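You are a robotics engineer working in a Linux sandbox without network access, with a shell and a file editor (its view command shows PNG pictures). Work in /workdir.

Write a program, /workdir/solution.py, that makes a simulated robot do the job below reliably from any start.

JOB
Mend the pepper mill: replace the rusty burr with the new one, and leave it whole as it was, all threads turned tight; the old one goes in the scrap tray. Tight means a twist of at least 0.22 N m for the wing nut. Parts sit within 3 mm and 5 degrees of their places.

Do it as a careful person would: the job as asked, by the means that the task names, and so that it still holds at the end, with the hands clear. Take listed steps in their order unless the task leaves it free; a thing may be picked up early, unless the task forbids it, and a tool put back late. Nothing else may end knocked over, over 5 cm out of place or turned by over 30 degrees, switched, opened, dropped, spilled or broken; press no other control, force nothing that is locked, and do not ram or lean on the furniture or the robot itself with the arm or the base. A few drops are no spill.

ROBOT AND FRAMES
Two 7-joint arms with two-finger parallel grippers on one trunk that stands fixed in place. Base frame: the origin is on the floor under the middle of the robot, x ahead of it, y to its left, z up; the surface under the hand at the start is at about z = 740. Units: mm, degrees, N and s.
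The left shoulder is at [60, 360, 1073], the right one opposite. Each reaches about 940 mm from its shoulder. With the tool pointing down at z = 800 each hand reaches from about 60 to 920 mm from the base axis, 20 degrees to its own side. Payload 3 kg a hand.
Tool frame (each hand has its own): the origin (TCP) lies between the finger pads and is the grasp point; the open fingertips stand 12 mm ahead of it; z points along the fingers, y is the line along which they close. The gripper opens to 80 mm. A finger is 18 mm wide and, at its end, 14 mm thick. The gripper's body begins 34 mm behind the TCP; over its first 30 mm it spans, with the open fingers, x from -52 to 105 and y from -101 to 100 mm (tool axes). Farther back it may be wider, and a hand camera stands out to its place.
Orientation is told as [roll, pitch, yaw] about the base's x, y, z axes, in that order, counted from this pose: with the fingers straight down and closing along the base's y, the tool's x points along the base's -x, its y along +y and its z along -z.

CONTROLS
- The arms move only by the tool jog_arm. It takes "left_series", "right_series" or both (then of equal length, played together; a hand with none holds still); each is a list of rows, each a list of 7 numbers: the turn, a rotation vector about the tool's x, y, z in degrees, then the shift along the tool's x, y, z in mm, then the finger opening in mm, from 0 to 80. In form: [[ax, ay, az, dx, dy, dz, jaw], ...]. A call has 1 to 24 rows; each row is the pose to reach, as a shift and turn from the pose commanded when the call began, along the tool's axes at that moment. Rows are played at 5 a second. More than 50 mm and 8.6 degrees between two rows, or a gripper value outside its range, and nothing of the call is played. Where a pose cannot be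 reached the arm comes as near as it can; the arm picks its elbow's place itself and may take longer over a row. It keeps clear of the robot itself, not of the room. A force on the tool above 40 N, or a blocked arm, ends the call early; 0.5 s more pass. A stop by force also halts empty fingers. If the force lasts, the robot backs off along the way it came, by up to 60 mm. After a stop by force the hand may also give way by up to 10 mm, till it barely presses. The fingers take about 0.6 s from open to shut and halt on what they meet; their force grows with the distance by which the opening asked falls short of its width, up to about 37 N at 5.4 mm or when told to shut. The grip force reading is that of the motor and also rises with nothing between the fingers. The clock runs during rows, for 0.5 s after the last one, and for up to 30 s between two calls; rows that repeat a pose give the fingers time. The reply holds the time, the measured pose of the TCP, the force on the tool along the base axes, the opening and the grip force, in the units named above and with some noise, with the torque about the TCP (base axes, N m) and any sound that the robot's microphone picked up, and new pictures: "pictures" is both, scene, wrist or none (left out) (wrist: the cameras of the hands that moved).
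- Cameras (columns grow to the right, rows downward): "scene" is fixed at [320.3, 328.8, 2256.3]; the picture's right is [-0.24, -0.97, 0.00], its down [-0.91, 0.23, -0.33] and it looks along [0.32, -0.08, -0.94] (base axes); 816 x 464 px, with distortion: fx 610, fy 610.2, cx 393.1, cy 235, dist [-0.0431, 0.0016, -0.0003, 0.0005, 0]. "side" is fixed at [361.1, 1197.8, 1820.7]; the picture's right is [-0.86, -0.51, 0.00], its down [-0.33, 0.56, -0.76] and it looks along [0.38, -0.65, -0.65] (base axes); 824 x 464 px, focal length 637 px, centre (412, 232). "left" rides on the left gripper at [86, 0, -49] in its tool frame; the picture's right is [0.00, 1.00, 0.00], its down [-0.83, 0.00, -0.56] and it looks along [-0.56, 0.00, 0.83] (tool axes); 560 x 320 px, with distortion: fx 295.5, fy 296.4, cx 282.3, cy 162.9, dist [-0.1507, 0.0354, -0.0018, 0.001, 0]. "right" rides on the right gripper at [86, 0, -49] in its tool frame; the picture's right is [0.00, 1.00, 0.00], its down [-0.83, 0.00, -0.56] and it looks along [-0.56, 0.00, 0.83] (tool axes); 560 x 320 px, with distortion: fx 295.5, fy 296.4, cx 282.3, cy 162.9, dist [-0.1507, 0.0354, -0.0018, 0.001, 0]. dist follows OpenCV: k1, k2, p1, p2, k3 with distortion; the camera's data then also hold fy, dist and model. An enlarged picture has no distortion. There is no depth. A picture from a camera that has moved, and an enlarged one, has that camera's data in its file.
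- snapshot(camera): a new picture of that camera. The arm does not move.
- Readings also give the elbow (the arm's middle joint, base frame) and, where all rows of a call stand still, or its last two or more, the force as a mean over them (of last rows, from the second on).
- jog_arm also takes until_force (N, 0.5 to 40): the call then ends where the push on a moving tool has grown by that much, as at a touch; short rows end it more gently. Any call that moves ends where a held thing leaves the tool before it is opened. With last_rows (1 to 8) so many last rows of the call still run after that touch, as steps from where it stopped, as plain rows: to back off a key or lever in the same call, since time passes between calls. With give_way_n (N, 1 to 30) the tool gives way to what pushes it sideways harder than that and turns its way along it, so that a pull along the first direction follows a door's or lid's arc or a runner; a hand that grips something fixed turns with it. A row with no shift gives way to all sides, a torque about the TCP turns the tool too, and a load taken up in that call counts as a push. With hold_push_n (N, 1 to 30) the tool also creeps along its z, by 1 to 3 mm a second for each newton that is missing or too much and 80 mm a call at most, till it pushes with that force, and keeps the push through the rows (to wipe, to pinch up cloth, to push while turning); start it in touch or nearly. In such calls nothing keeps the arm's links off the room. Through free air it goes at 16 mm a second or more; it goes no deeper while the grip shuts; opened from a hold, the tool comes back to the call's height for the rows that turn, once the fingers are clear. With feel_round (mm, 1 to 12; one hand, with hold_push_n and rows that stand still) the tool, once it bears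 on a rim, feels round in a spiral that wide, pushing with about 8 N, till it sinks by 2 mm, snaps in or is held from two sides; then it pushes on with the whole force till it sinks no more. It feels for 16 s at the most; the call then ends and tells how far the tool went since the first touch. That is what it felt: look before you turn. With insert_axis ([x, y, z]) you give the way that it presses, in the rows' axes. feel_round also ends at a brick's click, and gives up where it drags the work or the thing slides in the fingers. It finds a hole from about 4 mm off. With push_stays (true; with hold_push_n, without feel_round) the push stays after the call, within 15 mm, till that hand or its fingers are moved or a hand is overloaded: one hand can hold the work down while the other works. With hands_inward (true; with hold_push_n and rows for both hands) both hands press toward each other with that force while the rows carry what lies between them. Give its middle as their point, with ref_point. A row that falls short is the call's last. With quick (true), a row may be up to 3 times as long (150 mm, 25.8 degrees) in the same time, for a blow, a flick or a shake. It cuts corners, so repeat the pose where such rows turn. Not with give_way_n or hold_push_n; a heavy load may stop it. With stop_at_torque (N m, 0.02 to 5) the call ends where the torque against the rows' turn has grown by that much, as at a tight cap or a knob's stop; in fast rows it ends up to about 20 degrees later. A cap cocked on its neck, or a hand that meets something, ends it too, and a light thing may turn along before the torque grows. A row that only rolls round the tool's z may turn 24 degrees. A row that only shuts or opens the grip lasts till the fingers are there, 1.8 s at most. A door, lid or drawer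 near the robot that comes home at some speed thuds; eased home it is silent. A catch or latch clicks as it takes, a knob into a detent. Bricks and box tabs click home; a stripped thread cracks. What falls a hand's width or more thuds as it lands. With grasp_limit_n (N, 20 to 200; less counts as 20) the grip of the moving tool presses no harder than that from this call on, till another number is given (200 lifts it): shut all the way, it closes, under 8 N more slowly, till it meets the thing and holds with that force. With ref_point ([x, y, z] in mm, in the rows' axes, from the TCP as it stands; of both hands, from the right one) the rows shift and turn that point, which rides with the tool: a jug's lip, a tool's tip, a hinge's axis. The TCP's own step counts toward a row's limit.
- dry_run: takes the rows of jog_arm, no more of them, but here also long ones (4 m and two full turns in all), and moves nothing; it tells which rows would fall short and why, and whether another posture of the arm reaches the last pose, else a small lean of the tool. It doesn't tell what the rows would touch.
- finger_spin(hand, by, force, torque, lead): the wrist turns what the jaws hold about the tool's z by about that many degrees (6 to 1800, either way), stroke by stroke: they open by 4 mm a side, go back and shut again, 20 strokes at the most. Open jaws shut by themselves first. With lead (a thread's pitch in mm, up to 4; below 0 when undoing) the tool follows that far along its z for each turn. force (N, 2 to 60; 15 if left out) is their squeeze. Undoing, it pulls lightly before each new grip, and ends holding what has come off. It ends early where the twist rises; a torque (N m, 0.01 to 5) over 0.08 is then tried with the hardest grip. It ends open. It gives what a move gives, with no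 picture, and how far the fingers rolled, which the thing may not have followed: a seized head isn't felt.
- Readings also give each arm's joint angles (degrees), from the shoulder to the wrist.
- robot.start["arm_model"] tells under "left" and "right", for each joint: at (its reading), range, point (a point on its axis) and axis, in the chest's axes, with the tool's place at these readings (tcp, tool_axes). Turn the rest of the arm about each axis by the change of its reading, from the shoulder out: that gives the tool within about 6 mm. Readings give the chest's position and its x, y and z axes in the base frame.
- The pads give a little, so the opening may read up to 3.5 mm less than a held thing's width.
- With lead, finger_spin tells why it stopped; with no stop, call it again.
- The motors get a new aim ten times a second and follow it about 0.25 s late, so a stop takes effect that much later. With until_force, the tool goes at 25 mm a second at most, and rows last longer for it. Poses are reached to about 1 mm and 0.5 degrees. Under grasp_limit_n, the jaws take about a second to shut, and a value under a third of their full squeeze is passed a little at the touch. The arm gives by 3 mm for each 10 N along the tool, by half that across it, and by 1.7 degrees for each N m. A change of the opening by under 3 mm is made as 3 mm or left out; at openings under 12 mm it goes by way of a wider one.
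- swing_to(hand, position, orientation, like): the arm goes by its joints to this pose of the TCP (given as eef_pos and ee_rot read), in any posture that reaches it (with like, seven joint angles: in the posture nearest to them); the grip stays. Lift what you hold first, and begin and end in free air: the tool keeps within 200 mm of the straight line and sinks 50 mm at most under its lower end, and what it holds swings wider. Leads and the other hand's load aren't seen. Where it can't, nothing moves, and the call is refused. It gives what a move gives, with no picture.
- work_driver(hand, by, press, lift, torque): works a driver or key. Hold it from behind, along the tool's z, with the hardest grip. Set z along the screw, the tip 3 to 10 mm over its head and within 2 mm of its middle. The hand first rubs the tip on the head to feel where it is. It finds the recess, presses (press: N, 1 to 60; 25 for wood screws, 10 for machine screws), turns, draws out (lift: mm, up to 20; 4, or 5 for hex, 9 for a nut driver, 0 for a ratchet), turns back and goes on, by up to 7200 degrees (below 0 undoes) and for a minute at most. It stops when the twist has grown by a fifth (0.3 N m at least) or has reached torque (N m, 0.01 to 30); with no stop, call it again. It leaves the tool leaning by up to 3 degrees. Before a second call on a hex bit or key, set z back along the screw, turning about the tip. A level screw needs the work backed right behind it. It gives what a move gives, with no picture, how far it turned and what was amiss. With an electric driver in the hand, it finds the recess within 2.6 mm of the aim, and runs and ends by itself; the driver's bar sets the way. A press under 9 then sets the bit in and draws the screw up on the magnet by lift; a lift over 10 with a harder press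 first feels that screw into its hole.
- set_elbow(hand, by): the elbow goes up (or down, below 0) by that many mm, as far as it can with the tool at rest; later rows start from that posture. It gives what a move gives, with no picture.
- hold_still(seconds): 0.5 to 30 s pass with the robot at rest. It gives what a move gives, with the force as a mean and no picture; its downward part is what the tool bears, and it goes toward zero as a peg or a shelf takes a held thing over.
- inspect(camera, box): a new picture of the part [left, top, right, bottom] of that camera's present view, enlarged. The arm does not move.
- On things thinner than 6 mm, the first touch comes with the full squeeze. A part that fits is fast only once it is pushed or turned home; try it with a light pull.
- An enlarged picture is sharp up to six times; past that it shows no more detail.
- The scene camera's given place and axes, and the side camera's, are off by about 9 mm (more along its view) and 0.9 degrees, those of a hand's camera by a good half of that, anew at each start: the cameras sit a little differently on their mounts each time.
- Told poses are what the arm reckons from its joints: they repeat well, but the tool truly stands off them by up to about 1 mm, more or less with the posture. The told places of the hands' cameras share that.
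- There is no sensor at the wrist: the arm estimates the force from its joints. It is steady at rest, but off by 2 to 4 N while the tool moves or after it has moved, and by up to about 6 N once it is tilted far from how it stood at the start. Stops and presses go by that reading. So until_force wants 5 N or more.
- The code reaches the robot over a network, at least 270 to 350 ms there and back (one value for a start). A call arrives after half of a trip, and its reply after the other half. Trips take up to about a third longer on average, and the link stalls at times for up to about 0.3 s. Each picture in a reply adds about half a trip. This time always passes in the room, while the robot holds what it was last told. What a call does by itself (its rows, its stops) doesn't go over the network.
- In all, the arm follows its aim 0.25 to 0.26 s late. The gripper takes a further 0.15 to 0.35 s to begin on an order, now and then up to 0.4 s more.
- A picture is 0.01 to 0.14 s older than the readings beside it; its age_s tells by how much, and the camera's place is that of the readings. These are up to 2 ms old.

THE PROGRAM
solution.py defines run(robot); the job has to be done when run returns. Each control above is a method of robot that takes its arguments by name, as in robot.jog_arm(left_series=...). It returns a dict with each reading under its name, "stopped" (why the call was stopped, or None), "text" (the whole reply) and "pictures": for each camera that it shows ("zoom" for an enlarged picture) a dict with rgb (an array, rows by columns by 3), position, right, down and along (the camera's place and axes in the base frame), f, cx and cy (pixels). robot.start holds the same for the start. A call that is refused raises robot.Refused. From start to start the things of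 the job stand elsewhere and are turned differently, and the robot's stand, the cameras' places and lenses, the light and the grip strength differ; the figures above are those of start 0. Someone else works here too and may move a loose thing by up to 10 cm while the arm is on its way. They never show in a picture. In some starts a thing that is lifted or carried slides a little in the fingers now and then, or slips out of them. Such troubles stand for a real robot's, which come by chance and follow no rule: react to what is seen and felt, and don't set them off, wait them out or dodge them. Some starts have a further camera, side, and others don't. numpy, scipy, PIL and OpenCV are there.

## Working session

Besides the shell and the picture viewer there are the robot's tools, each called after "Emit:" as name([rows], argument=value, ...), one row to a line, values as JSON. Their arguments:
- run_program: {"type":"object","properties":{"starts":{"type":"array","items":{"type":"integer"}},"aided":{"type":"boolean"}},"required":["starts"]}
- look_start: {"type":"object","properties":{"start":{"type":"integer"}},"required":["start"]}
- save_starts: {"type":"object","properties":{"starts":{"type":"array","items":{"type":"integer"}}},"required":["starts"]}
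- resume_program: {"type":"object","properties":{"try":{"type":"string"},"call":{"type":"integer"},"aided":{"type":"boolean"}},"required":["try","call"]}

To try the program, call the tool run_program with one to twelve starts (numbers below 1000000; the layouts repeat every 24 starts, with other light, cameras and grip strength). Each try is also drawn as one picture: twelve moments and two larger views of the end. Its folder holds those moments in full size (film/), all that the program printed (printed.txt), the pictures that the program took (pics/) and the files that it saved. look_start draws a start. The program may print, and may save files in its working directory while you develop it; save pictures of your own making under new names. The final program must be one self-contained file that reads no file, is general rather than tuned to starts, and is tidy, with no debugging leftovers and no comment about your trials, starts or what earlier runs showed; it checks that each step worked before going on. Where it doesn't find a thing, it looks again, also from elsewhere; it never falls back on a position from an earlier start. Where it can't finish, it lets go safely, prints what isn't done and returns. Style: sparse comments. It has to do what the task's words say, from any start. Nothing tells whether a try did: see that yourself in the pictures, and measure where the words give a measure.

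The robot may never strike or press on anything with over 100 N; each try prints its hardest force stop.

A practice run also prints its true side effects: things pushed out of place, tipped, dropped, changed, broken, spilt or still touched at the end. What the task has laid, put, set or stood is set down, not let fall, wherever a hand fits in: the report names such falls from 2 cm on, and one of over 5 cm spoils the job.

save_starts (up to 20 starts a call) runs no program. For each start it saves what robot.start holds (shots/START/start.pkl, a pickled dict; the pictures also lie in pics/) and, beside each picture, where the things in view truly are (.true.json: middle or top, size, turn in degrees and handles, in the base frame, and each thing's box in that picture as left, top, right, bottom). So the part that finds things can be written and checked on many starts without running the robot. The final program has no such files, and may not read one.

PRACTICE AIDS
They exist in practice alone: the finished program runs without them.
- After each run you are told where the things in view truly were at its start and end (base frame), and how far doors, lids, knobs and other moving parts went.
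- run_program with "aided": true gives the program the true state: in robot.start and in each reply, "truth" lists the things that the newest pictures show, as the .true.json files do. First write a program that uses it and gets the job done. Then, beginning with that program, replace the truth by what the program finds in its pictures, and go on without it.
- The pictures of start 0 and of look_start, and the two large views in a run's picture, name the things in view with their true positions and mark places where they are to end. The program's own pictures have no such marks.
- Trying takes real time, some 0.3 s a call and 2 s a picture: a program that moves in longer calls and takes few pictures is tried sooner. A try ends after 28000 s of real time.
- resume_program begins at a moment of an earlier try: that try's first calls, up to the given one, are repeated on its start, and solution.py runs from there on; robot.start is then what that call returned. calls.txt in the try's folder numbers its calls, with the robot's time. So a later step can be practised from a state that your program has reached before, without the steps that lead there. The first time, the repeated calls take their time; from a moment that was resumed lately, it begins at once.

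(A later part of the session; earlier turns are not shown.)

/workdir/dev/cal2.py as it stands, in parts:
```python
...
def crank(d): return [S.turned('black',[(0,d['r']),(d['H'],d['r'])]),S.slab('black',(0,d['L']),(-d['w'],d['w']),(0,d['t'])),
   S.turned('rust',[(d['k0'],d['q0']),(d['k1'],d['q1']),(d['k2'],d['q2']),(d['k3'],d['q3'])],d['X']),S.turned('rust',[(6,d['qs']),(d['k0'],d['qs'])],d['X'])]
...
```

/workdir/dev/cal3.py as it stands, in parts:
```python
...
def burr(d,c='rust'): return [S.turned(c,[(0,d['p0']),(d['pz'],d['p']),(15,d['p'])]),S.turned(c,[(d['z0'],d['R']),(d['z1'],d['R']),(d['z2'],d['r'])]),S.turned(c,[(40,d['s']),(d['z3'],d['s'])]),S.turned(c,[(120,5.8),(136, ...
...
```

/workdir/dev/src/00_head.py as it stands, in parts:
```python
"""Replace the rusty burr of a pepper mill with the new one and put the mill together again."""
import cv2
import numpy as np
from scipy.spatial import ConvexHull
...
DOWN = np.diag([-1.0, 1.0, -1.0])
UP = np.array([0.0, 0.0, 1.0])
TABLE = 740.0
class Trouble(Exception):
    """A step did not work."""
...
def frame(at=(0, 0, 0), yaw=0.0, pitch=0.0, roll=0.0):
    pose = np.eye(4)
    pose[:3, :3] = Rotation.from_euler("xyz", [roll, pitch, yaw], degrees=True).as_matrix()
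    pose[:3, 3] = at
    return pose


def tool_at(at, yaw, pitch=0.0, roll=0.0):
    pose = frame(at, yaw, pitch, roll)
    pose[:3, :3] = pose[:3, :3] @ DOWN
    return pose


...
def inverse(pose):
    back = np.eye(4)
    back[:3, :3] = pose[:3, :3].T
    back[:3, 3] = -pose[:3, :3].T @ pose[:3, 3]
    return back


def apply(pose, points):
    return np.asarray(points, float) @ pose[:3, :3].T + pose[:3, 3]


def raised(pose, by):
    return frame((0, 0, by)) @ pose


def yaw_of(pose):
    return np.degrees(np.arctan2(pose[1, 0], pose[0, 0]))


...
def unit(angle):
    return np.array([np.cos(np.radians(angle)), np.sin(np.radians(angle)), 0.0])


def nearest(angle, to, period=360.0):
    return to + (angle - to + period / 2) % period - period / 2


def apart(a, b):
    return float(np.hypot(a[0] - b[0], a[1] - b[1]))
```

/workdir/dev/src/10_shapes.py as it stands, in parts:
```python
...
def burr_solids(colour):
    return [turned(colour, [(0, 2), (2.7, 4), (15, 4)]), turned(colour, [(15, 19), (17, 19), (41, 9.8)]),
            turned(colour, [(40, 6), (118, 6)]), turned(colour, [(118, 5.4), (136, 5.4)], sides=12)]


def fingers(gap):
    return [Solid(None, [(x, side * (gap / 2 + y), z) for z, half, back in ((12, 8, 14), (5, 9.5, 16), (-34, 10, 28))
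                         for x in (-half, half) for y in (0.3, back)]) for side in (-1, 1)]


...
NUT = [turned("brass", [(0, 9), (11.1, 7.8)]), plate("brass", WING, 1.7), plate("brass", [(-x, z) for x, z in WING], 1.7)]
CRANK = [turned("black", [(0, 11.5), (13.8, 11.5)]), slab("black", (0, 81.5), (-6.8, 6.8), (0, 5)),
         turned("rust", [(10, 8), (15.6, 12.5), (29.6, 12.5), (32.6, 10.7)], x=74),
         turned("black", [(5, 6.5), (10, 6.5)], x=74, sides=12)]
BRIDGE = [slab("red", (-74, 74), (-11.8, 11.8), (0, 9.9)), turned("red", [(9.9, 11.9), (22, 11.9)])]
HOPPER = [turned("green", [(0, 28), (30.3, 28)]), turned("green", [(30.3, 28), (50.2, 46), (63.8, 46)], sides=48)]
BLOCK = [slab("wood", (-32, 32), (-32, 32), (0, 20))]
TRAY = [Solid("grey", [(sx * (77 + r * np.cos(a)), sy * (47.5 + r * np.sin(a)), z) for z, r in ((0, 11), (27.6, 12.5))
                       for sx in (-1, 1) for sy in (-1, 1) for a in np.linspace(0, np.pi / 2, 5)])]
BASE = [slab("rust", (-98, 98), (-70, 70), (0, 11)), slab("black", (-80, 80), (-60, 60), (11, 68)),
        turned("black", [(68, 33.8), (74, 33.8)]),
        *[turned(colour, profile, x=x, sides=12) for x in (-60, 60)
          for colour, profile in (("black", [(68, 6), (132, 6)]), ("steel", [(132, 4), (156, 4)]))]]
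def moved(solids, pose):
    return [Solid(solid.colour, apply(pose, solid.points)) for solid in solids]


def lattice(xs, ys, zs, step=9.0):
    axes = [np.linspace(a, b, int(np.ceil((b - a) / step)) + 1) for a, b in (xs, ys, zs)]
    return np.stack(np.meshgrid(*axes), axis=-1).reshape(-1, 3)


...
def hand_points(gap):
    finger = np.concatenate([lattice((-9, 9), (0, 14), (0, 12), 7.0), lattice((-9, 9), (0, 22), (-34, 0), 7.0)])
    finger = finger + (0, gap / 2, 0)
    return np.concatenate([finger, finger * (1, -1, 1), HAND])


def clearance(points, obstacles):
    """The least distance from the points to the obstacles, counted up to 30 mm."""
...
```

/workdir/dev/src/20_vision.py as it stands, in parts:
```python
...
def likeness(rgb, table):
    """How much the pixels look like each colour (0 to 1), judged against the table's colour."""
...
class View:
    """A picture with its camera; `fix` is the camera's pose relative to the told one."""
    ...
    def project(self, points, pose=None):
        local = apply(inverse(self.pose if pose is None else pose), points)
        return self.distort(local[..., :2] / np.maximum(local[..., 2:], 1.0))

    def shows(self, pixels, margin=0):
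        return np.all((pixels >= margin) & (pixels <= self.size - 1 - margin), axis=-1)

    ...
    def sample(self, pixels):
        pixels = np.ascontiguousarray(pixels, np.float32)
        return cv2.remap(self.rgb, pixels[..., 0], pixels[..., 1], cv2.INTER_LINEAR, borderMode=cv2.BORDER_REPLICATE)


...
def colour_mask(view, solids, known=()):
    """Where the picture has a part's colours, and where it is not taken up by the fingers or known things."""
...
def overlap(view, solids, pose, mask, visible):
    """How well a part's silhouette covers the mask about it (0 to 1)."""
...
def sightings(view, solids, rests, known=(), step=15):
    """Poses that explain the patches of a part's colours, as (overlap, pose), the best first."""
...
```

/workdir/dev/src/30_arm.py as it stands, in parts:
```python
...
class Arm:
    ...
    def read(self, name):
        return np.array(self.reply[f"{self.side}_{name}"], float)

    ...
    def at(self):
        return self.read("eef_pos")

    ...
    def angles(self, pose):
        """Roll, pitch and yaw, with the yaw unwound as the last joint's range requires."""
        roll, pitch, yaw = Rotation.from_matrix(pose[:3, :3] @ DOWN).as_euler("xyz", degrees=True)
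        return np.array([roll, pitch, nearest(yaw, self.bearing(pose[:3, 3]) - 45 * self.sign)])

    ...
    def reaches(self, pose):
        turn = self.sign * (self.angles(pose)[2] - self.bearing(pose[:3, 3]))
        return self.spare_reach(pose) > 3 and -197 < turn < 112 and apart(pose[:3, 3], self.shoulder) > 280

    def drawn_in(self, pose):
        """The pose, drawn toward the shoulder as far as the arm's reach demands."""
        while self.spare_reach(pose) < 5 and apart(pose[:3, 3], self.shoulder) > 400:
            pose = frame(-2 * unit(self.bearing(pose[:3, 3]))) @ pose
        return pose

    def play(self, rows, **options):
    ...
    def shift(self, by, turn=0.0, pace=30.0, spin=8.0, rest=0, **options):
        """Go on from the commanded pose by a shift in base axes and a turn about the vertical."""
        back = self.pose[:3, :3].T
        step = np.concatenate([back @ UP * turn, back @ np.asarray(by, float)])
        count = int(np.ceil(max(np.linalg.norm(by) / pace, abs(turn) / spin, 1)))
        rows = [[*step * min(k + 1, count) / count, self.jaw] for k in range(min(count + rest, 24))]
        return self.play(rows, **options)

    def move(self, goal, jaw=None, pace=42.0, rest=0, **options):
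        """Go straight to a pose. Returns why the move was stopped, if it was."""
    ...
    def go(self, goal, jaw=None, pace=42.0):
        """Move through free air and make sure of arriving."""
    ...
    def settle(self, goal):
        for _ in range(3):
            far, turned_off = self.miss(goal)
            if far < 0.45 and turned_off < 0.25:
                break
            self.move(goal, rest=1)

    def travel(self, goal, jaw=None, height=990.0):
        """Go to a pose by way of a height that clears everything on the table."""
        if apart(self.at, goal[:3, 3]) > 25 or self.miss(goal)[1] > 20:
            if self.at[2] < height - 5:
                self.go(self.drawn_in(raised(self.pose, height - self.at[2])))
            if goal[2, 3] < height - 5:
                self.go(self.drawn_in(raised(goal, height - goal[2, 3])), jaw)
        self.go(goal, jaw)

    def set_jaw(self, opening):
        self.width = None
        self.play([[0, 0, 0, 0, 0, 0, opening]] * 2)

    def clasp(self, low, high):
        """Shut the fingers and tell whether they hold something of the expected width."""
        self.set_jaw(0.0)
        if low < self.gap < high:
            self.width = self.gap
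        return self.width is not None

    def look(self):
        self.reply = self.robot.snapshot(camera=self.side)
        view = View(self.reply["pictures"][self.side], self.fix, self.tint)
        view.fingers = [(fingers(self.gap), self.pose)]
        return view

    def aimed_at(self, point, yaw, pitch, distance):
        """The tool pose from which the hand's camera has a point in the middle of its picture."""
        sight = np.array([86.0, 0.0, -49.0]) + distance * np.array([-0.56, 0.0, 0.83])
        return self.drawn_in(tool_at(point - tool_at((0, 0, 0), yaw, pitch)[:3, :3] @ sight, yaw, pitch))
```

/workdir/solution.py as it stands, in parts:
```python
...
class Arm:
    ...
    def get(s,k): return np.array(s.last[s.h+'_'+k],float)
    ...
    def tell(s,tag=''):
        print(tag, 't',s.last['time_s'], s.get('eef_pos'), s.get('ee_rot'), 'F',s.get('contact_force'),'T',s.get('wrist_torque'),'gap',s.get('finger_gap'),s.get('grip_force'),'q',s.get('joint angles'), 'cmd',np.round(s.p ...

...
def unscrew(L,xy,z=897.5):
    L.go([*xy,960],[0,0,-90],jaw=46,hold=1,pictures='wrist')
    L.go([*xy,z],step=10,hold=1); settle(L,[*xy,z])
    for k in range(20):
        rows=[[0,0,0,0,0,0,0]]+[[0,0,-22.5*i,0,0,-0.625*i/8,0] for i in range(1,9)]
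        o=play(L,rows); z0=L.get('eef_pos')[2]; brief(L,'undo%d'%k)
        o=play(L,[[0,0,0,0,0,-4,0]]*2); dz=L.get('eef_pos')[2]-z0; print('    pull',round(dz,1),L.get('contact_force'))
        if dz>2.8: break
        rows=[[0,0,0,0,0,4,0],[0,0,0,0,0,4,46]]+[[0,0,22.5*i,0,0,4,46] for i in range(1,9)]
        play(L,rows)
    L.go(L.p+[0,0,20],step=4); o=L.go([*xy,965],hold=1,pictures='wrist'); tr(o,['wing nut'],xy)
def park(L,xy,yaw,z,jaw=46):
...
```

```bash
cd /workdir; cat > dev/src/40_job.py <<'E'


# ---------------------------------------------------------------- the job

LEAD = 1.25 / 360
ON_TABLE = (3, 3, 0, 0, 0, 4)
IN_HAND = (2, 0.2, 3, 0.3, 3, 1.5)
RINGS = [r * unit(a + 20 * r) for r, n in ((0, 1), (1.3, 6), (2.7, 10), (4.2, 14)) for a in np.arange(n) * 360 / n]


class Part:
    """`grips` are tool poses in the part's frame, the best first; `rise` frees it from the mill."""

    def __init__(self, name, solids, grips, opening, width, period, rise):
        self.name, self.solids, self.grips = name, solids, grips
        self.opening, self.width, self.period, self.rise = opening, width, period, rise
        self.home = self.pose = self.hold = None


class Job:
    def __init__(self, robot):
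        self.robot = robot
        self.left, self.right = Arm(robot, "left"), Arm(robot, "right")
        self.crank = Part("crank", CRANK, [tool_at((0, 0, 13.5), yaw) for yaw in (180, 0)], 45, 23.7, 360, 30)
        self.nuts = [Part("wing nut", NUT, [tool_at((0, 0, 16), 0)], 44, 15.5, 180, 20) for _ in range(2)]
        self.bridge = Part("bridge", BRIDGE, [tool_at((0, 0, 25), 0)], 45, 23.7, 180, 66)
        self.hopper = Part("hopper", HOPPER, [tool_at((-2, -44, 70), 0, -45)], 18, 4.1, 15, 132)
        self.rusty = Part("rusty burr", burr_solids("rust"), [tool_at((0, 0, 63), 0, -60)], 36, 11.6, 5, 30)
        self.burr = Part("new burr", burr_solids("steel"),
                         [tool_at((0, 0, 104), 0, -25), tool_at((0, 0, 97), 0, -45)], 40, 11.8, 10, 30)
        self.parts = [self.crank, *self.nuts, self.bridge, self.hopper, self.rusty, self.burr]
        self.mill = self.tray = self.block = None
        self.strokes = 0

    def things(self, *without):
        things = [(BASE, self.mill), (TRAY, self.tray), (BLOCK, self.block)]
        things += [(part.solids, part.pose) for part in self.parts if part not in without]
        return [(solids, pose) for solids, pose in things if pose is not None]

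    def withdraw(self, arm):
        arm.travel(tool_at(arm.shoulder + (320, 140 * arm.sign, 25), 0), height=1050)

    def view_of(self, arm, point, turn, pitch, distance):
        """A picture of a point, the hand turned from the arm's bearing."""
        arm.travel(arm.aimed_at(point, arm.bearing(point) + turn, pitch, distance))
        return arm.look()

    # ------------------------------------------------------------ finding

    def overviews(self):
        """Pictures of the whole table, first from the fixed cameras and then from the hands."""
        for camera in ("scene", "side"):
            if camera in self.robot.start["pictures"]:
                yield View(self.robot.snapshot(camera=camera)["pictures"][camera], np.eye(4))
        for arm in (self.left, self.right):
            for bearing in (-30, -5, 20):
                yield self.view_of(arm, (arm.shoulder + 720 * unit(bearing * arm.sign)) * (1, 1, 0) + TABLE * UP, 0, 10, 450)
            self.withdraw(arm)

    def survey(self):
        self.withdraw(self.right)
        self.withdraw(self.left)
        seen = []
        for view in self.overviews():
            seen.append(view)
            found = sightings(view, TOP, [frame(TABLE * UP)])
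            if found and found[0][0] > 0.4 and self.measure_mill(found[0][1]):
                break
        else:
            raise Trouble("the mill is not to be seen")
        self.tray = self.seek(self.right, TRAY, seen, self.tray_in)
        self.withdraw(self.right)
        self.block = self.seek(self.left, BLOCK, seen, self.block_in)
        self.burr.pose = raised(self.block, 5)

    def measure_mill(self, rough):
        """Fit the mill and the hand camera's mounting to views from all round."""
        arm = self.left
        view = self.view_of(arm, apply(rough, 145 * UP), 18, 0, 280)
        found = sightings(view, TOP, [frame(TABLE * UP)])
        if not found or found[0][0] < 0.35:
            return False
        arm.tint = view.tint
        pose, _ = fit(TOP, found[0][1], [view], (10, 10, 0, 0, 0, 8), reach=14)
        views = [view] + [self.view_of(arm, apply(pose, 145 * UP), *stand) for stand in
                          ((18, -35, 250), (108, 0, 185), (18, 0, 185), (-72, 0, 185), (-152, 25, 200), (-72, -30, 240))]
        pose, share = fit(TOP, pose, views, (10, 10, 10, 0, 0, 5), reach=10, camera_slack=(5, 5, 5, 0.6, 0.6, 0.6))
        note("mill", pose, share)  #DEV
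        if share < 0.45:
            return False
        arm.fix = inverse(view.told) @ view.pose
        self.mill = frame(pose[:3, 3], nearest(yaw_of(pose), arm.bearing(pose[:3, 3]) - 90, 180))
        places = ((0, 171), (-60, 142), (60, 142), (0, 132), (0, 68), (0, 53), (0, 53))
        for part, (x, z) in zip(self.parts, places):
            part.home = self.mill @ frame((x, 0, z))
            part.pose = None if part is self.burr else part.home
        for part, marks in ((self.crank, CRANK[2:3]), *((nut, NUT) for nut in self.nuts)):
            masks = [colour_mask(view, marks) for view in views[2:6]]
            turns = [part.home @ frame(yaw=yaw) for yaw in range(0, part.period, 5)]
            best = max(turns, key=lambda turn: sum(overlap(view, marks, turn, *mask) for view, mask in zip(views[2:6], masks)))
            pose, share = fit(part.solids, best, views, (0.5, 0.5, 0.5, 1, 3, 5), reach=4, others=self.things(part))
            part.home = part.pose = frame(part.home[:3, 3], yaw_of(pose))
            note("first " + part.name, pose, share)  #DEV
        return True

    def seek(self, arm, solids, seen, confirm):
        """Take a closer look at whatever may be a thing, till it is confirmed."""
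        for view in chain(seen, self.overviews()):
            tried = []
            for score, pose in sightings(view, solids, [frame(TABLE * UP)], self.things()):
                place = pose[:3, 3]
                if score > 0.3 and apart(place, arm.shoulder) < 930 and all(apart(place, old) > 40 for old in tried):
                    tried.append(place)
                    pose = confirm(self.view_of(arm, place, 0, 0, 340))
                    if pose is not None:
                        return pose
        raise Trouble("the scrap tray or the new burr is not to be seen")

    def tray_in(self, view):
        known = [thing for thing in self.things() if thing[0] is not TRAY]
        for score, pose in sightings(view, TRAY, [frame(TABLE * UP)], known)[:3]:
            pose, share = fit(TRAY, pose, [view], (8, 8, 0, 0, 0, 8), reach=12, others=known)
            note("tray", pose, share, score)  #DEV
            if score > 0.5 and share > 0.35:
                return pose
        return None

    def block_in(self, view):
        """The block in which the new burr stands."""
        known = [thing for thing in self.things(self.burr) if thing[0] is not BLOCK]
        for score, pose in sightings(view, BLOCK, [frame(TABLE * UP)], known)[:6]:
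            pose, share = fit(STOCK, pose, [view], (8, 8, 0, 0, 0, 10), reach=10, others=known)
            ring = view.project(apply(pose, [13 * unit(a) + 21 * UP for a in range(0, 360, 30)]))
            wood = likeness(view.sample(ring[None]), view.table)["wood"].mean()
            note("block", pose, share, score, wood)  #DEV
            if score > 0.3 and share > 0.45 and wood < 0.4:
                return pose
        return None

    def sighted(self, part, view):
        """Bring a resting part's pose up to date from a picture, if it is about where it was."""
        known = self.things(part)
        if part is self.burr:
            known = [thing for thing in known if thing[0] is not BLOCK]
            pose, share = fit(STOCK, self.block, [view], ON_TABLE, reach=5, others=known)
            note("sighted block", pose, share)  #DEV
            if share > 0.45:
                self.block, part.pose = pose, raised(pose, 5)
            return share > 0.45
        slack = ON_TABLE[:5] + (ON_TABLE[5] * (part.period >= 180),)
        pose, share = fit(part.solids, part.pose, [view], slack, reach=4, others=known)
        note("sighted " + part.name, pose, share, part.pose)  #DEV
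        if share > 0.4:
            part.pose = pose
        return share > 0.4

    def search(self, part):
        """Look for a part that is not where it was."""
        arm, last = self.left, part.pose[:3, 3] * (1, 1, 0) + TABLE * UP
        for turn, distance in ((0, 380), (-70, 380), (60, 450)):
            view = self.view_of(arm, last, turn, 5, distance)
            if part is self.burr:
                block = self.block_in(view)
                if block is not None:
                    self.block, part.pose = block, raised(block, 5)
                    return
                continue
            known = self.things(part)
            for score, pose in sightings(view, part.solids, [frame(self.mill[2, 3] * UP)], known)[:4]:
                pose, share = fit(part.solids, pose, [view], (6, 6, 0, 0, 0, 10), reach=8, others=known)
                note("search " + part.name, pose, share, score)  #DEV
                if score > 0.3 and share > 0.45:
                    part.pose = frame(pose[:3, 3], nearest(yaw_of(pose), yaw_of(part.pose), part.period))
                    return
        raise Trouble(f"the {part.name} is not to be found")

    # ------------------------------------------------------------ handling

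    def best_pose(self, arm, part, options, gap):
        """Of some tool poses in the order of choice, the first within reach that leaves the hand room."""
        points, known = hand_points(gap), self.things(part)
        rated = [(min(clearance(apply(pose, points), known), 12 if part.period < 180 else 0), -rank, pose)
                 for rank, pose in enumerate(options) if arm.reaches(pose) and arm.reaches(raised(pose, 25))]
        if not rated:
            raise Trouble(f"the {part.name} is out of reach")
        return max(rated, key=lambda entry: entry[:2])[2]

    def turns_of(self, arm, part, pose):
        """The poses in which a part looks the same, the handiest first."""
        first = arm.bearing(pose[:3, 3]) - yaw_of(pose) if part in (self.rusty, self.burr) else 0
        turns = sorted(np.arange(0, 360, part.period), key=lambda turn: abs(nearest(turn, 0)))
        return [pose @ frame(yaw=first + turn) for turn in turns]

    def take(self, arm, part):
        for _ in range(6):
            options = [pose @ grip for grip in part.grips for pose in self.turns_of(arm, part, part.pose)]
            grasp = self.best_pose(arm, part, options, part.opening)
            arm.travel(arm.drawn_in(raised(grasp, 25) @ frame(-35 * UP)), part.opening)
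            if part is not self.rusty:
                before = part.pose
                if not self.sighted(part, arm.look()):
                    self.search(part)
                    continue
                change = part.pose @ inverse(before)
                if apart(part.pose[:3, 3], before[:3, 3]) > 4 or abs(yaw_of(change)) > 5:
                    continue
                grasp = change @ grasp
            arm.settle(raised(grasp, 25))
            if arm.lower(grasp, force=9) < 2:
                arm.settle(grasp)
                if arm.clasp(part.width - 1.8, part.width + 1.8):
                    part.hold = inverse(grasp) @ part.pose
                    note("clasp " + part.name, arm.gap, arm.pose, grasp)  #DEV
                    return
            note("missed " + part.name, arm.gap, arm.pose, grasp)  #DEV
            arm.set_jaw(part.opening)
            arm.go(raised(grasp, 25), pace=10)
        raise Trouble(f"the {part.name} cannot be gripped")

    def check_hold(self, arm, part):
        """See how the part sits in the fingers."""
        view = arm.look()
        pose, share = fit(part.solids, arm.pose @ part.hold, [view], IN_HAND, reach=5, pivot=arm.pose)
        note("hold " + part.name, inverse(arm.pose) @ pose, share, part.hold, "hold")  #DEV
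        if share > 0.35 and part not in (self.rusty, self.burr):
            part.hold = inverse(arm.pose) @ pose

    def lift(self, arm, part, by):
        arm.shift(by * UP, pace=8)
        part.pose = arm.pose @ part.hold

    def carry(self, arm, part, pose, above):
        """Bring the held part over a pose. Returns the tool's pose for putting it there."""
        goal = pose @ inverse(part.hold)
        hang = goal[2, 3] - pose[2, 3]
        arm.travel(raised(goal, above), height=self.mill[2, 3] + 205 + hang - 25 * (part is self.burr))
        part.pose = arm.pose @ part.hold
        return goal

    def release(self, arm, part):
        part.pose = arm.pose @ part.hold
        arm.set_jaw(part.opening)
        arm.shift(25 * UP, pace=8)
        arm.go(arm.drawn_in(arm.pose @ frame(-35 * UP)))

    def free_place(self, part):
        """A pose on bare table, near the mill and with room for the hand."""
        arm, mill = self.left, self.mill[:3, 3]
        middle = mill + (arm.shoulder - mill) * (0.15, 0, 0) + (0, 270, 0)
        middle_of = np.concatenate([solid.points for solid in part.solids]).mean(axis=0) * (1, 1, 0)
        radius = max(np.linalg.norm((solid.points - middle_of)[:, :2], axis=1).max() for solid in part.solids)
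        disc = np.array([r * unit(a) for r in np.arange(0, radius + 45, 8) for a in range(0, 360, 15)])
        for turn, distance in ((0, 430), (-60, 480)):
            view = self.view_of(arm, middle, turn, 15, distance)
            bare = likeness(cv2.medianBlur(view.rgb, 5), view.table)["table"] > 0.4
            known = self.things(part)
            spots = middle + lattice((-200, 200), (-130, 270), (0, 0), 20)
            for spot in sorted(spots, key=lambda spot: apart(spot, mill)):
                pixels = view.project(spot + disc)
                if not (430 < apart(spot, arm.shoulder) < 720 and view.shows(pixels).all()):
                    continue
                columns, rows = pixels.astype(int).T
                if bare[rows, columns].mean() < 0.985 or clearance(spot + disc + 5 * UP, known) < 25:
                    continue
                pose = frame(spot, -90) @ frame(yaw=-yaw_of(part.grips[0] @ tool_at((0, 0, 0), 0))) @ frame(-middle_of)
                if clearance(apply(pose @ part.grips[0], hand_points(part.opening)), known) > 25:
                    note("place for " + part.name, pose)  #DEV
                    return pose
        raise Trouble(f"there is no room for the {part.name}")

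    def set_down(self, arm, part, pose):
        self.carry(arm, part, pose, 40)
        self.check_hold(arm, part)
        goal = pose @ inverse(part.hold)
        arm.go(raised(goal, 12))
        height = arm.lower(raised(goal, -5))
        note("set down " + part.name, height - 5)  #DEV
        self.release(arm, part)
        part.pose = frame((*part.pose[:2, 3], pose[2, 3]), yaw_of(part.pose))

    def take_off(self, part):
        arm = self.left
        place = self.free_place(part)
        self.take(arm, part)
        self.check_hold(arm, part)
        note("home " + part.name, arm.pose @ part.hold, 0, part.home)  #DEV
        if part in self.nuts:
            self.unscrew(part)
        self.lift(arm, part, part.rise)
        self.set_down(arm, part, place)

    def insert(self, arm, part, goal, slack):
        """Lower the held part, trying round the place wherever it bears too early."""
        height = arm.lower(raised(goal, -4)) - 4
        for _ in range(4):
            centre, level = goal, height
            for offset in RINGS[1:]:
                note("insert " + part.name, height, offset)  #DEV
                if height < slack:
                    return True
                if height < level - 4:
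                    break
                goal = frame(offset) @ centre
                arm.shift(3 * UP)
                arm.settle(raised(goal, level + 3))
                height = arm.lower(raised(goal, -4)) - 4
            else:
                break
        return height < slack

    def put_on(self, part):
        arm = self.left
        self.take(arm, part)
        self.check_hold(arm, part)
        self.lift(arm, part, 25)
        grip = inverse(part.hold)
        if part is self.burr:
            grip = frame(yaw=-arm.angles(frame(500 * unit(0)) @ grip)[2]) @ grip
            part.hold = inverse(grip)
        if part in self.nuts:
            homes = [frame(part.home[:3, 3], arm.bearing(part.home[:3, 3]) + 100) @ frame(yaw=-arm.angles(grip)[2])]
        else:
            homes = self.turns_of(arm, part, part.home)
        home = self.best_pose(arm, part, [home @ grip for home in homes], part.opening) @ part.hold
        self.carry(arm, part, home, part.rise + 3)
        self.check_hold(arm, part)
        goal = home @ inverse(part.hold)
        arm.settle(raised(goal, part.rise))
        if not self.insert(arm, part, goal, 10 if part in self.nuts else 3):
            raise Trouble(f"the {part.name} does not go into its place")
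        if part in self.nuts:
            arm.set_jaw(part.opening)
            self.screw(part)
        self.release(arm, part)
        part.pose = home
        arm.look()  #DEV

    # ------------------------------------------------------------ threads

    def wind_back(self, nut, yaw):
        """Let go of the nut and turn the hand to a yaw."""
        arm = self.left
        arm.set_jaw(nut.opening)
        arm.shift((0, 0, 0), yaw - arm.angles(arm.pose)[2], spin=22.6)

    def unscrew(self, nut):
        arm = self.left
        end = arm.bearing(arm.at) + 100
        for stroke in range(24):
            turn = end - arm.angles(arm.pose)[2]
            if turn > 185:
                turn -= 180
            arm.shift(LEAD * turn * UP, turn, spin=22.6)
            level = arm.at[2]
            arm.shift(4 * UP, rest=1)
            note("undo", stroke, arm.at[2] - level, arm.at, arm.gap)  #DEV
            if arm.at[2] - level > 2.6:
                self.strokes = stroke
                return
            arm.shift(-4 * UP)
            self.wind_back(nut, arm.angles(arm.pose)[2] - 180)
            if not arm.clasp(12, 19):
                raise Trouble("the wing nut cannot be gripped")
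        raise Trouble("the wing nut does not come off")

    def screw(self, nut):
        arm = self.left
        start = arm.angles(arm.pose)[2]
        arm.move(tool_at((*arm.at[:2], nut.home[2, 3] + 23), start))
        for stroke in range(24):
            if not arm.clasp(12, 19):
                raise Trouble("the wing nut cannot be gripped")
            if stroke == 0:
                arm.shift(-UP)
            stopped = None
            if stroke < self.strokes - 3:
                stopped = arm.shift(-LEAD * 180 * UP, -180, spin=22.6, stop_at_torque=0.6)
            while not stopped and arm.angles(arm.pose)[2] > start - 175:
                turn = max(start - 180 - arm.angles(arm.pose)[2], -92)
                stopped = arm.shift(LEAD * turn * UP, turn, spin=4, stop_at_torque=0.5)
            note("do", stroke, arm.at, arm.angles(arm.pose), arm.gap, arm.read("wrist_torque"), stopped)  #DEV
            if stopped and self.tight(nut):
                return
            self.wind_back(nut, arm.angles(arm.pose)[2] + 180)
        raise Trouble("the wing nut does not get tight")

    def tight(self, nut):
        """Twist the nut a little further and tell whether it resists."""
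        arm = self.left
        for _ in range(6):
            twist = arm.read("wrist_torque")[2]
            note("twist", twist, arm.gap, arm.angles(arm.pose))  #DEV
            if twist > 0.8:
                break
            arm.shift((0, 0, 0), -2, rest=2)
        twist = arm.read("wrist_torque")[2]
        arm.set_jaw(nut.opening)
        note("tight", twist, arm.read("wrist_torque")[2])  #DEV
        return twist - arm.read("wrist_torque")[2] > 0.5

    # ------------------------------------------------------------ steps

    def scrap(self):
        arm, part = self.right, self.rusty
        self.withdraw(self.left)
        self.take(arm, part)
        arm.look()  #DEV
        self.lift(arm, part, part.rise)
        arm.travel(tool_at((*self.tray[:2, 3], 1000) - 60 * unit(0), 0), height=1000)
        tray = self.tray_in(arm.look())
        self.tray = self.tray if tray is None else tray
        along = nearest(yaw_of(self.tray), 170, 180)
        goal = tool_at(self.tray[:3, 3] - 10 * unit(along) + 21 * UP, along, 33)
        arm.travel(raised(goal, 120), height=960)
        arm.look()  #DEV
        arm.go(raised(goal, 25))
        height = arm.lower(raised(goal, -10))
        note("tray touch", height - 10)  #DEV
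        self.release(arm, part)
        arm.look()  #DEV
        part.pose = None
        self.withdraw(arm)

    def square_spindle(self):
        """Turn the spindle by its hexagon so that it takes the crank as it pointed before."""
        arm, top = self.left, apply(self.crank.home, 21 * UP)
        yaw = nearest(yaw_of(self.crank.home) + 30, arm.bearing(top) - 30, 60)
        arm.travel(tool_at(top + 25 * UP, yaw + 15), 30)
        arm.settle(tool_at(top, yaw + 15))
        for turn in (15, 0):
            arm.set_jaw(0)
            note("hex", arm.gap, arm.at)  #DEV
            arm.move(tool_at(top, yaw + turn - 15 * (turn > 0)), rest=1)
            note("hex", arm.gap, arm.at)  #DEV
            arm.look()  #DEV
            arm.set_jaw(30)
        arm.shift(30 * UP, pace=10)

    def steps(self):
        near, far = self.nuts
        return [("find the mill, the tray and the new burr", self.survey),
                ("take off the crank", lambda: self.take_off(self.crank)),
                ("take off the first wing nut", lambda: self.take_off(near)),
                ("take off the second wing nut", lambda: self.take_off(far)),
                ("take off the bridge", lambda: self.take_off(self.bridge)),
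                ("take off the hopper", lambda: self.take_off(self.hopper)),
                ("lay the rusty burr in the tray", self.scrap),
                ("put in the new burr", lambda: self.put_on(self.burr)),
                ("put on the hopper", lambda: self.put_on(self.hopper)),
                ("put on the bridge", lambda: self.put_on(self.bridge)),
                ("screw on the first wing nut", lambda: self.put_on(far)),
                ("screw on the second wing nut", lambda: self.put_on(near)),
                ("square the spindle", self.square_spindle),
                ("put on the crank", lambda: self.put_on(self.crank))]


def run(robot):
    robot = Logged(robot)  #DEV
    job = Job(robot)
    steps = job.steps()
    steps = steps[resume(job):]  #DEV
    try:
        while steps:
            checkpoint(job, len(job.steps()) - len(steps), steps[0][0])  #DEV
            steps[0][1]()
            steps.pop(0)
    except (Trouble, robot.Refused) as trouble:
        print(f"Stopped: {trouble}. Not done: {'; '.join(name for name, _ in steps)}.")
        job.left.look(), robot.snapshot(camera="scene")  #DEV
        return  #DEV
    job.withdraw(job.left)
    job.withdraw(job.right)
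    robot.snapshot(camera="scene")  #DEV
E
cat > dev/devlog.py <<'E'


# ---------------------------------------------------------------- DEV ONLY
import pickle, json, os
np.set_printoptions(precision=1, suppress=True, linewidth=220)
LOG = {"n": 0, "t": 0.0, "file": None, "truth": {}}


def _fmt(x):
    if isinstance(x, np.ndarray) and x.shape == (4, 4):
        flipped = x[2, 2] < 0
        r = Rotation.from_matrix(x[:3, :3] @ (DOWN if flipped else np.eye(3))).as_euler("xyz", degrees=True)
        return "%s[%.1f %.1f %.1f | %.1f %.1f %.1f]" % ("T" if flipped else "", *x[:3, 3], *r)
    if isinstance(x, (float, np.floating)):
        return "%.2f" % x
    return str(x)


def note(tag, *values):
    if LOG["file"] is None:
        LOG["file"] = open("log.txt", "w")
    LOG["file"].write("%4d %6.1f %s %s\n" % (LOG["n"], LOG["t"], tag, " ".join(_fmt(v) for v in values)))
    LOG["file"].flush()
    with open("notes.pkl", "ab") as f:
        pickle.dump((LOG["n"], tag, values), f)


class Logged:
    def __init__(self, robot):
        self._r = robot
        self.start, self.Refused = robot.start, robot.Refused

    def __getattr__(self, name):
        def call(**kw):
            out = getattr(self._r, name)(**kw)
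            LOG["n"] += 1
            LOG["t"] = out.get("time_s", LOG["t"])
            with open("trace.txt", "a") as f:
                side = "right" if "right_series" in kw or kw.get("camera") == "right" or kw.get("hand") == "right" else "left"
                f.write("%d %.1f %s %s %s %s F%s T%s gap %s %s\n" % (LOG["n"], LOG["t"], name, side[0], out.get(side + "_eef_pos"), out.get(side + "_ee_rot"),
                        out.get(side + "_contact_force"), out.get(side + "_wrist_torque"), out.get(side + "_finger_gap"), (out.get("stopped") or "")[:110]))
            s = out.get("stopped")
            if s and "as was asked" not in s and "amount asked" not in s:
                note("STOP", s)
            tail = out.get("text", "").split("chest axes")[-1][50:].strip()
            if any(w in tail for w in ("sound", "thud", "crack", "click")):
                note("SOUND", tail[:200])
            if name == "snapshot":
                for t in out.get("truth", []):
                    key = t["name"]
                    line = (tuple(t.get("centre", t.get("top"))), t.get("yaw"), t.get("tilt"), tuple(t.get("foot_top_z", ())))
                    if line not in LOG["truth"].setdefault(key, []):
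                        LOG["truth"][key] = LOG["truth"][key][-(2 if key in ("wing nut", "spindle block") else 0) or len(LOG["truth"][key]):] + [line]
                        note("      truth", key, *line)
            return out
        return call


def checkpoint(job, index, name):
    note("=====", index, name)
    state = {k: v for k, v in vars(job).items() if k in ("mill", "tray", "block", "strokes", "table")}
    parts = [{k: v for k, v in vars(p).items() if k in ("home", "pose", "hold")} for p in job.parts]
    arms = [{k: v for k, v in vars(a).items() if k in ("fix", "tint", "jaw", "width", "easy_joints", "shoulder")} for a in (job.left, job.right)]
    pickle.dump((index, LOG["n"], state, parts, arms), open("state%02d.pkl" % index, "wb"))


def resume(job):
    if RESUME is None:
        return 0
    index, LOG["n"], state, parts, arms = pickle.loads(bytes.fromhex(RESUME))
    vars(job).update(state)
    for p, d in zip(job.parts, parts):
        vars(p).update(d)
    for a, d in zip((job.left, job.right), arms):
        vars(a).update(d)
    return index
E
cat > dev/build.py <<'E'
"""build.py [final | RUN STEP]"""
import sys,glob,pickle,re
src=''.join(open(f).read() for f in sorted(glob.glob('/workdir/dev/src/*.py')))
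if sys.argv[1:]==['final']:
    src=''.join(l for l in src.splitlines(True) if '#DEV' not in l)
else:
    state=None
    if len(sys.argv)==3:
        raw=open(glob.glob('/workdir/runs/%s*/state%02d.pkl'%(sys.argv[1],int(sys.argv[2])))[0],'rb').read()
        print('resume at call',pickle.loads(raw)[1]); state=raw.hex()
    src+=open('/workdir/dev/devlog.py').read()+'\nRESUME=%r\n'%state
compile(src,'solution.py','exec')
open('/workdir/solution.py','w').write(src); print(len(src.splitlines()),'lines')
E
python - <<'E'
import re
p='/workdir/dev/src/00_head.py'; s=open(p).read()
s=s.replace('import cv2\n','from itertools import chain\n\nimport cv2\n'); open(p,'w').write(s)
p='/workdir/dev/src/10_shapes.py'; s=open(p).read()
s=s.replace('''def lattice(''','''TOP = moved(BRIDGE, frame(132 * UP)) + moved(HOPPER, frame(68 * UP))
STOCK = BLOCK + moved(burr_solids(None), frame(5 * UP))


def lattice(''',1); open(p,'w').write(s)
p='/workdir/dev/src/30_arm.py'; s=open(p).read()
s=s.replace('''    def travel(self''','''    def lower(self, goal, force=6.0):
        """Go down toward a pose till something is felt. Returns the height left."""
        for _ in range(6):
            level = self.at[2]
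            stopped = self.move(goal, pace=2.5 if level - goal[2, 3] < 45 else 4.5, until_force=force)
            if not stopped or level - self.at[2] < 1.5:
                break
        return self.at[2] - goal[2, 3]

    def travel(self''',1); open(p,'w').write(s)
E
cp solution.py dev/exp022.py; python dev/build.py
```

```text
1138 lines
```

```bash
cd /workdir; python - <<'E'
p='/workdir/dev/src/40_job.py'; s=open(p).read()
def rep(a,b,n=1):
    global s
    assert s.count(a)>=1,a
    s=s.replace(a,b) if n==0 else s.replace(a,b,n)
rep('''    """`grips` are tool poses in the part's frame, the best first; `rise` frees it from the mill."""

    def __init__(self, name, solids, grips, opening, width, period, rise):
        self.name, self.solids, self.grips = name, solids, grips
        self.opening, self.width, self.period, self.rise = opening, width, period, rise
        self.home = self.pose = self.hold = None
''','''    """`grips` are tool poses in the part's frame, the best first; `rise` frees it from the mill."""

    def __init__(self, name, solids, grips, opening, width, period, rise):
        self.name, self.solids, self.grips = name, solids, grips
        self.opening, self.width, self.period, self.rise = opening, width, period, rise
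        self.home = self.pose = self.hold = self.arm = None

    @property
    def now(self):
        return self.pose if self.arm is None else self.arm.pose @ self.hold
''')
rep("things += [(part.solids, part.pose) for","things += [(part.solids, part.now) for")
rep('''        """Of some tool poses in the order of choice, the first within reach that leaves the hand room."""
        points, known = hand_points(gap), self.things(part)
        rated = [(min(clearance(apply(pose, points), known), 12 if part.period < 180 else 0), -rank, pose)
                 for rank, pose in enumerate(options) if arm.reaches(pose) and arm.reaches(raised(pose, 25))]
        if not rated:
            raise Trouble(f"the {part.name} is out of reach")
        return max(rated, key=lambda entry: entry[:2])[2]

    def turns_of(self, arm, part, pose):
        """The poses in which a part looks the same, the handiest first."""
        first = arm.bearing(pose[:3, 3]) - yaw_of(pose) if part in (self.rusty, self.burr) else 0
        turns = sorted(np.arange(0, 360, part.period), key=lambda turn: abs(nearest(turn, 0)))
        return [pose @ frame(yaw=first + turn) for turn in turns]
''','''        """Of the part's like poses and the grips, the handiest pair that leaves the hand room."""
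        handy = arm.bearing(pose[:3, 3]) + 10 - yaw_of(pose) if part in (self.rusty, self.burr, *self.nuts) else 0
        turns = sorted(np.arange(0, 360, part.period), key=lambda turn: abs(nearest(turn - handy, 0)))
        points, known = hand_points(part.opening), self.things(part)
        enough, best = 12 if part.period < 180 else -3, None
        for grip in grips:
            for turn in turns:
                tool = pose @ frame(yaw=turn) @ grip
                if arm.reaches(tool) and arm.reaches(raised(tool, 25)):
                    room = min(clearance(apply(tool, points), known), enough)
                    if best is None or room > best[0]:
                        best = room, frame(yaw=turn), grip
                    if room == enough:
                        return best[1:]
        if best is None:
            raise Trouble(f"the {part.name} is out of reach")
        return best[1:]
''')
rep("def best_pose(self, arm, part, options, gap):","def best_grip(self, arm, part, pose, grips):")
rep('''            options = [pose @ grip for grip in part.grips for pose in self.turns_of(arm, part, part.pose)]
            grasp = self.best_pose(arm, part, options, part.opening)
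''','''            turn, grip = self.best_grip(arm, part, part.pose, part.grips)
            grasp = part.pose @ turn @ grip
''')
rep("                grasp = change @ grasp\n","                grasp = part.pose @ turn @ grip\n")
rep("part.hold = inverse(grasp) @ part.pose\n","part.arm, part.hold = arm, inverse(grip)\n")
rep('''        arm.shift(by * UP, pace=8)
        part.pose = arm.pose @ part.hold
''','''        arm.shift(by * UP, pace=8)
''')
rep('''        part.pose = arm.pose @ part.hold
        return goal
''','''        return goal
''')
rep('''        part.pose = arm.pose @ part.hold
        arm.set_jaw(part.opening)''','''        part.pose, part.arm = part.now, None
        arm.set_jaw(part.opening)''')
rep('''        grip = inverse(part.hold)
        if part is self.burr:
            grip = frame(yaw=-arm.angles(frame(500 * unit(0)) @ grip)[2]) @ grip
            part.hold = inverse(grip)
        if part in self.nuts:
            homes = [frame(part.home[:3, 3], arm.bearing(part.home[:3, 3]) + 100) @ frame(yaw=-arm.angles(grip)[2])]
        else:
            homes = self.turns_of(arm, part, part.home)
        home = self.best_pose(arm, part, [home @ grip for home in homes], part.opening) @ part.hold
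''','''        if part in self.nuts:
            home = frame(part.home[:3, 3], arm.bearing(part.home[:3, 3]) + 100)
        else:
            home = part.home @ self.best_grip(arm, part, part.home, [inverse(part.hold)])[0]
''')
rep("arm.move(tool_at((*arm.at[:2], nut.home[2, 3] + 23), start))","arm.settle(tool_at(nut.home[:3, 3] + 23 * UP, start))")
rep('''            if turn > 185:
                turn -= 180
''','')
open(p,'w').write(s)
p='/workdir/dev/src/30_arm.py'; s=open(p).read()
rep('''        """Go on from the commanded pose by a shift in base axes and a turn about the vertical."""
        back = self.pose[:3, :3].T
        step = np.concatenate([back @ UP * turn, back @ np.asarray(by, float)])
''','''        """Go on from the commanded pose by a shift in base axes and a roll, counted as seen from above."""
        step = np.concatenate([-turn * UP, self.pose[:3, :3].T @ np.asarray(by, float)])
''')
open(p,'w').write(s)
E
python dev/build.py
```

```text
1136 lines
```

Emit:
run_program(starts=[0], aided=true)

```text
start 0: the program crashed; ended at 10 s after 5 calls; force stops 0; side effects: none; picture: runs/023_start0/film.png
truly, at the start (base frame, mm): burr middle [716.0, -80.0, 813.0], turned -107.0 degrees; green hopper middle [800.0, 120.0, 840.0], turned -90.0 degrees; red bridge middle [800.0, 120.0, 883.0], turned -90.0 degrees; crank middle [833.0, 101.0, 927.0], turned -30.0 degrees; wing nut middle [800.0, 180.0, 892.0], turned -90.0 degrees; wing nut middle [800.0, 60.0, 892.0], turned -90.0 degrees; rusty burr middle [800.0, 120.0, 861.0], turned -90.0 degrees; scrap tray top [820.0, -195.0, 744.0], turned -90.0 degrees; spindle block middle [716.0, -80.0, 750.0], turned -107.0 degrees; scrap tray middle [820.0, -195.0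, 754.0], turned -90.0 degrees
truly, at the end (base frame, mm): burr middle [716.0, -80.0, 813.0], turned -107.0 degrees; green hopper middle [800.0, 120.0, 840.0], turned -90.0 degrees; red bridge middle [800.0, 120.0, 883.0], turned -90.0 degrees; crank middle [833.0, 101.0, 927.0], turned -30.0 degrees; wing nut middle [800.0, 180.0, 892.0], turned -90.0 degrees; wing nut middle [800.0, 60.0, 892.0], turned -90.0 degrees; rusty burr middle [800.0, 120.0, 861.0], turned -90.0 degrees; scrap tray top [820.0, -195.0, 744.0], turned -90.0 degrees; spindle block middle [716.0, -80.0, 750.0], turned -107.0 degrees; spindle block middle [950.0, -60.0, 750.0], turned -90.0 degrees
Traceback (most recent call last):
  File "solution.py", line 1050, in run
    steps[0][1]()
    ~~~~~~~~~~~^^
  File "solution.py", line 657, in survey
    if found and found[0][0] > 0.4 and self.measure_mill(found[0][1]):
                                       ~~~~~~~~~~~~~~~~~^^^^^^^^^^^^^
  File "solution.py", line 669, in measure_mill
    view = self.view_of(arm, apply(rough, 145 * UP), 18, 0, 280)
  File "solution.py", line 636, in view_of
    return arm.look()
           ~~~~~~~~^^
  File "solution.py", line 579, in look
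    view.fingers = [(fingers(self.gap), self.pose)]
                             ^^^^^^^^
  File "solution.py", line 454, in gap
    return float(self.read("finger_gap"))
                 ~~~~~~~~~^^^^^^^^^^^^^^
  File "solution.py", line 441, in read
    return np.array(self.reply[f"{self.side}_{name}"], float)
                    ~~~~~~~~~~^^^^^^^^^^^^^^^^^^^^^^^
KeyError: 'left_finger_gap'
```

```bash
cd /workdir; python - <<'E'
p='/workdir/dev/src/30_arm.py'; s=open(p).read()
s=s.replace('''        self.reply = self.robot.snapshot(camera=self.side)
''','''        self.play([[0, 0, 0, 0, 0, 0, self.jaw]], pictures="wrist")
''')
open(p,'w').write(s)
p='/workdir/dev/devlog.py'; s=open(p).read()
s=s.replace('if name == "snapshot":','if out.get("pictures"):')
open(p,'w').write(s)
E
python dev/build.py
```

```text
1136 lines
```

Emit:
run_program(starts=[0], aided=true)

```text
start 0: the program ran to its end; ended at 451 s after 245 calls; force stops 0; side effects: none; picture: runs/024_start0/film.png
truly, at the start (base frame, mm): burr middle [716.0, -80.0, 813.0], turned -107.0 degrees; green hopper middle [800.0, 120.0, 840.0], turned -90.0 degrees; red bridge middle [800.0, 120.0, 883.0], turned -90.0 degrees; crank middle [833.0, 101.0, 927.0], turned -30.0 degrees; wing nut middle [800.0, 180.0, 892.0], turned -90.0 degrees; wing nut middle [800.0, 60.0, 892.0], turned -90.0 degrees; rusty burr middle [800.0, 120.0, 861.0], turned -90.0 degrees; scrap tray top [820.0, -195.0, 744.0], turned -90.0 degrees; spindle block middle [716.0, -80.0, 750.0], turned -107.0 degrees; scrap tray middle [820.0, -195.0, 754.0], turned -90.0 degrees
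truly, at the end (base frame, mm): burr middle [716.0, -80.0, 813.0], turned -107.0 degrees; green hopper middle [800.0, 120.0, 840.0], turned -90.0 degrees; red bridge middle [800.0, 120.0, 883.0], turned -90.0 degrees; crank middle [769.0, 346.0, 757.0], turned 91.0 degrees; wing nut middle [649.0, 259.0, 750.0], turned -97.0 degrees; wing nut middle [653.0, 176.0, 750.0], turned -21.0 degrees; rusty burr middle [799.0, 120.0, 861.0], turned -90.0 degrees; scrap tray top [820.0, -195.0, 744.0], turned -90.0 degrees; spindle block middle [716.0, -80.0, 750.0], turned -107.0 degrees
Stopped: a part slipped from the fingers. Not done: take off the second wing nut; take off the bridge; take off the hopper; lay the rusty burr in the tray; put in the new burr; put on the hopper; put on the bridge; screw on the first wing nut; screw on the second wing nut; square the spindle; put on the crank.
```

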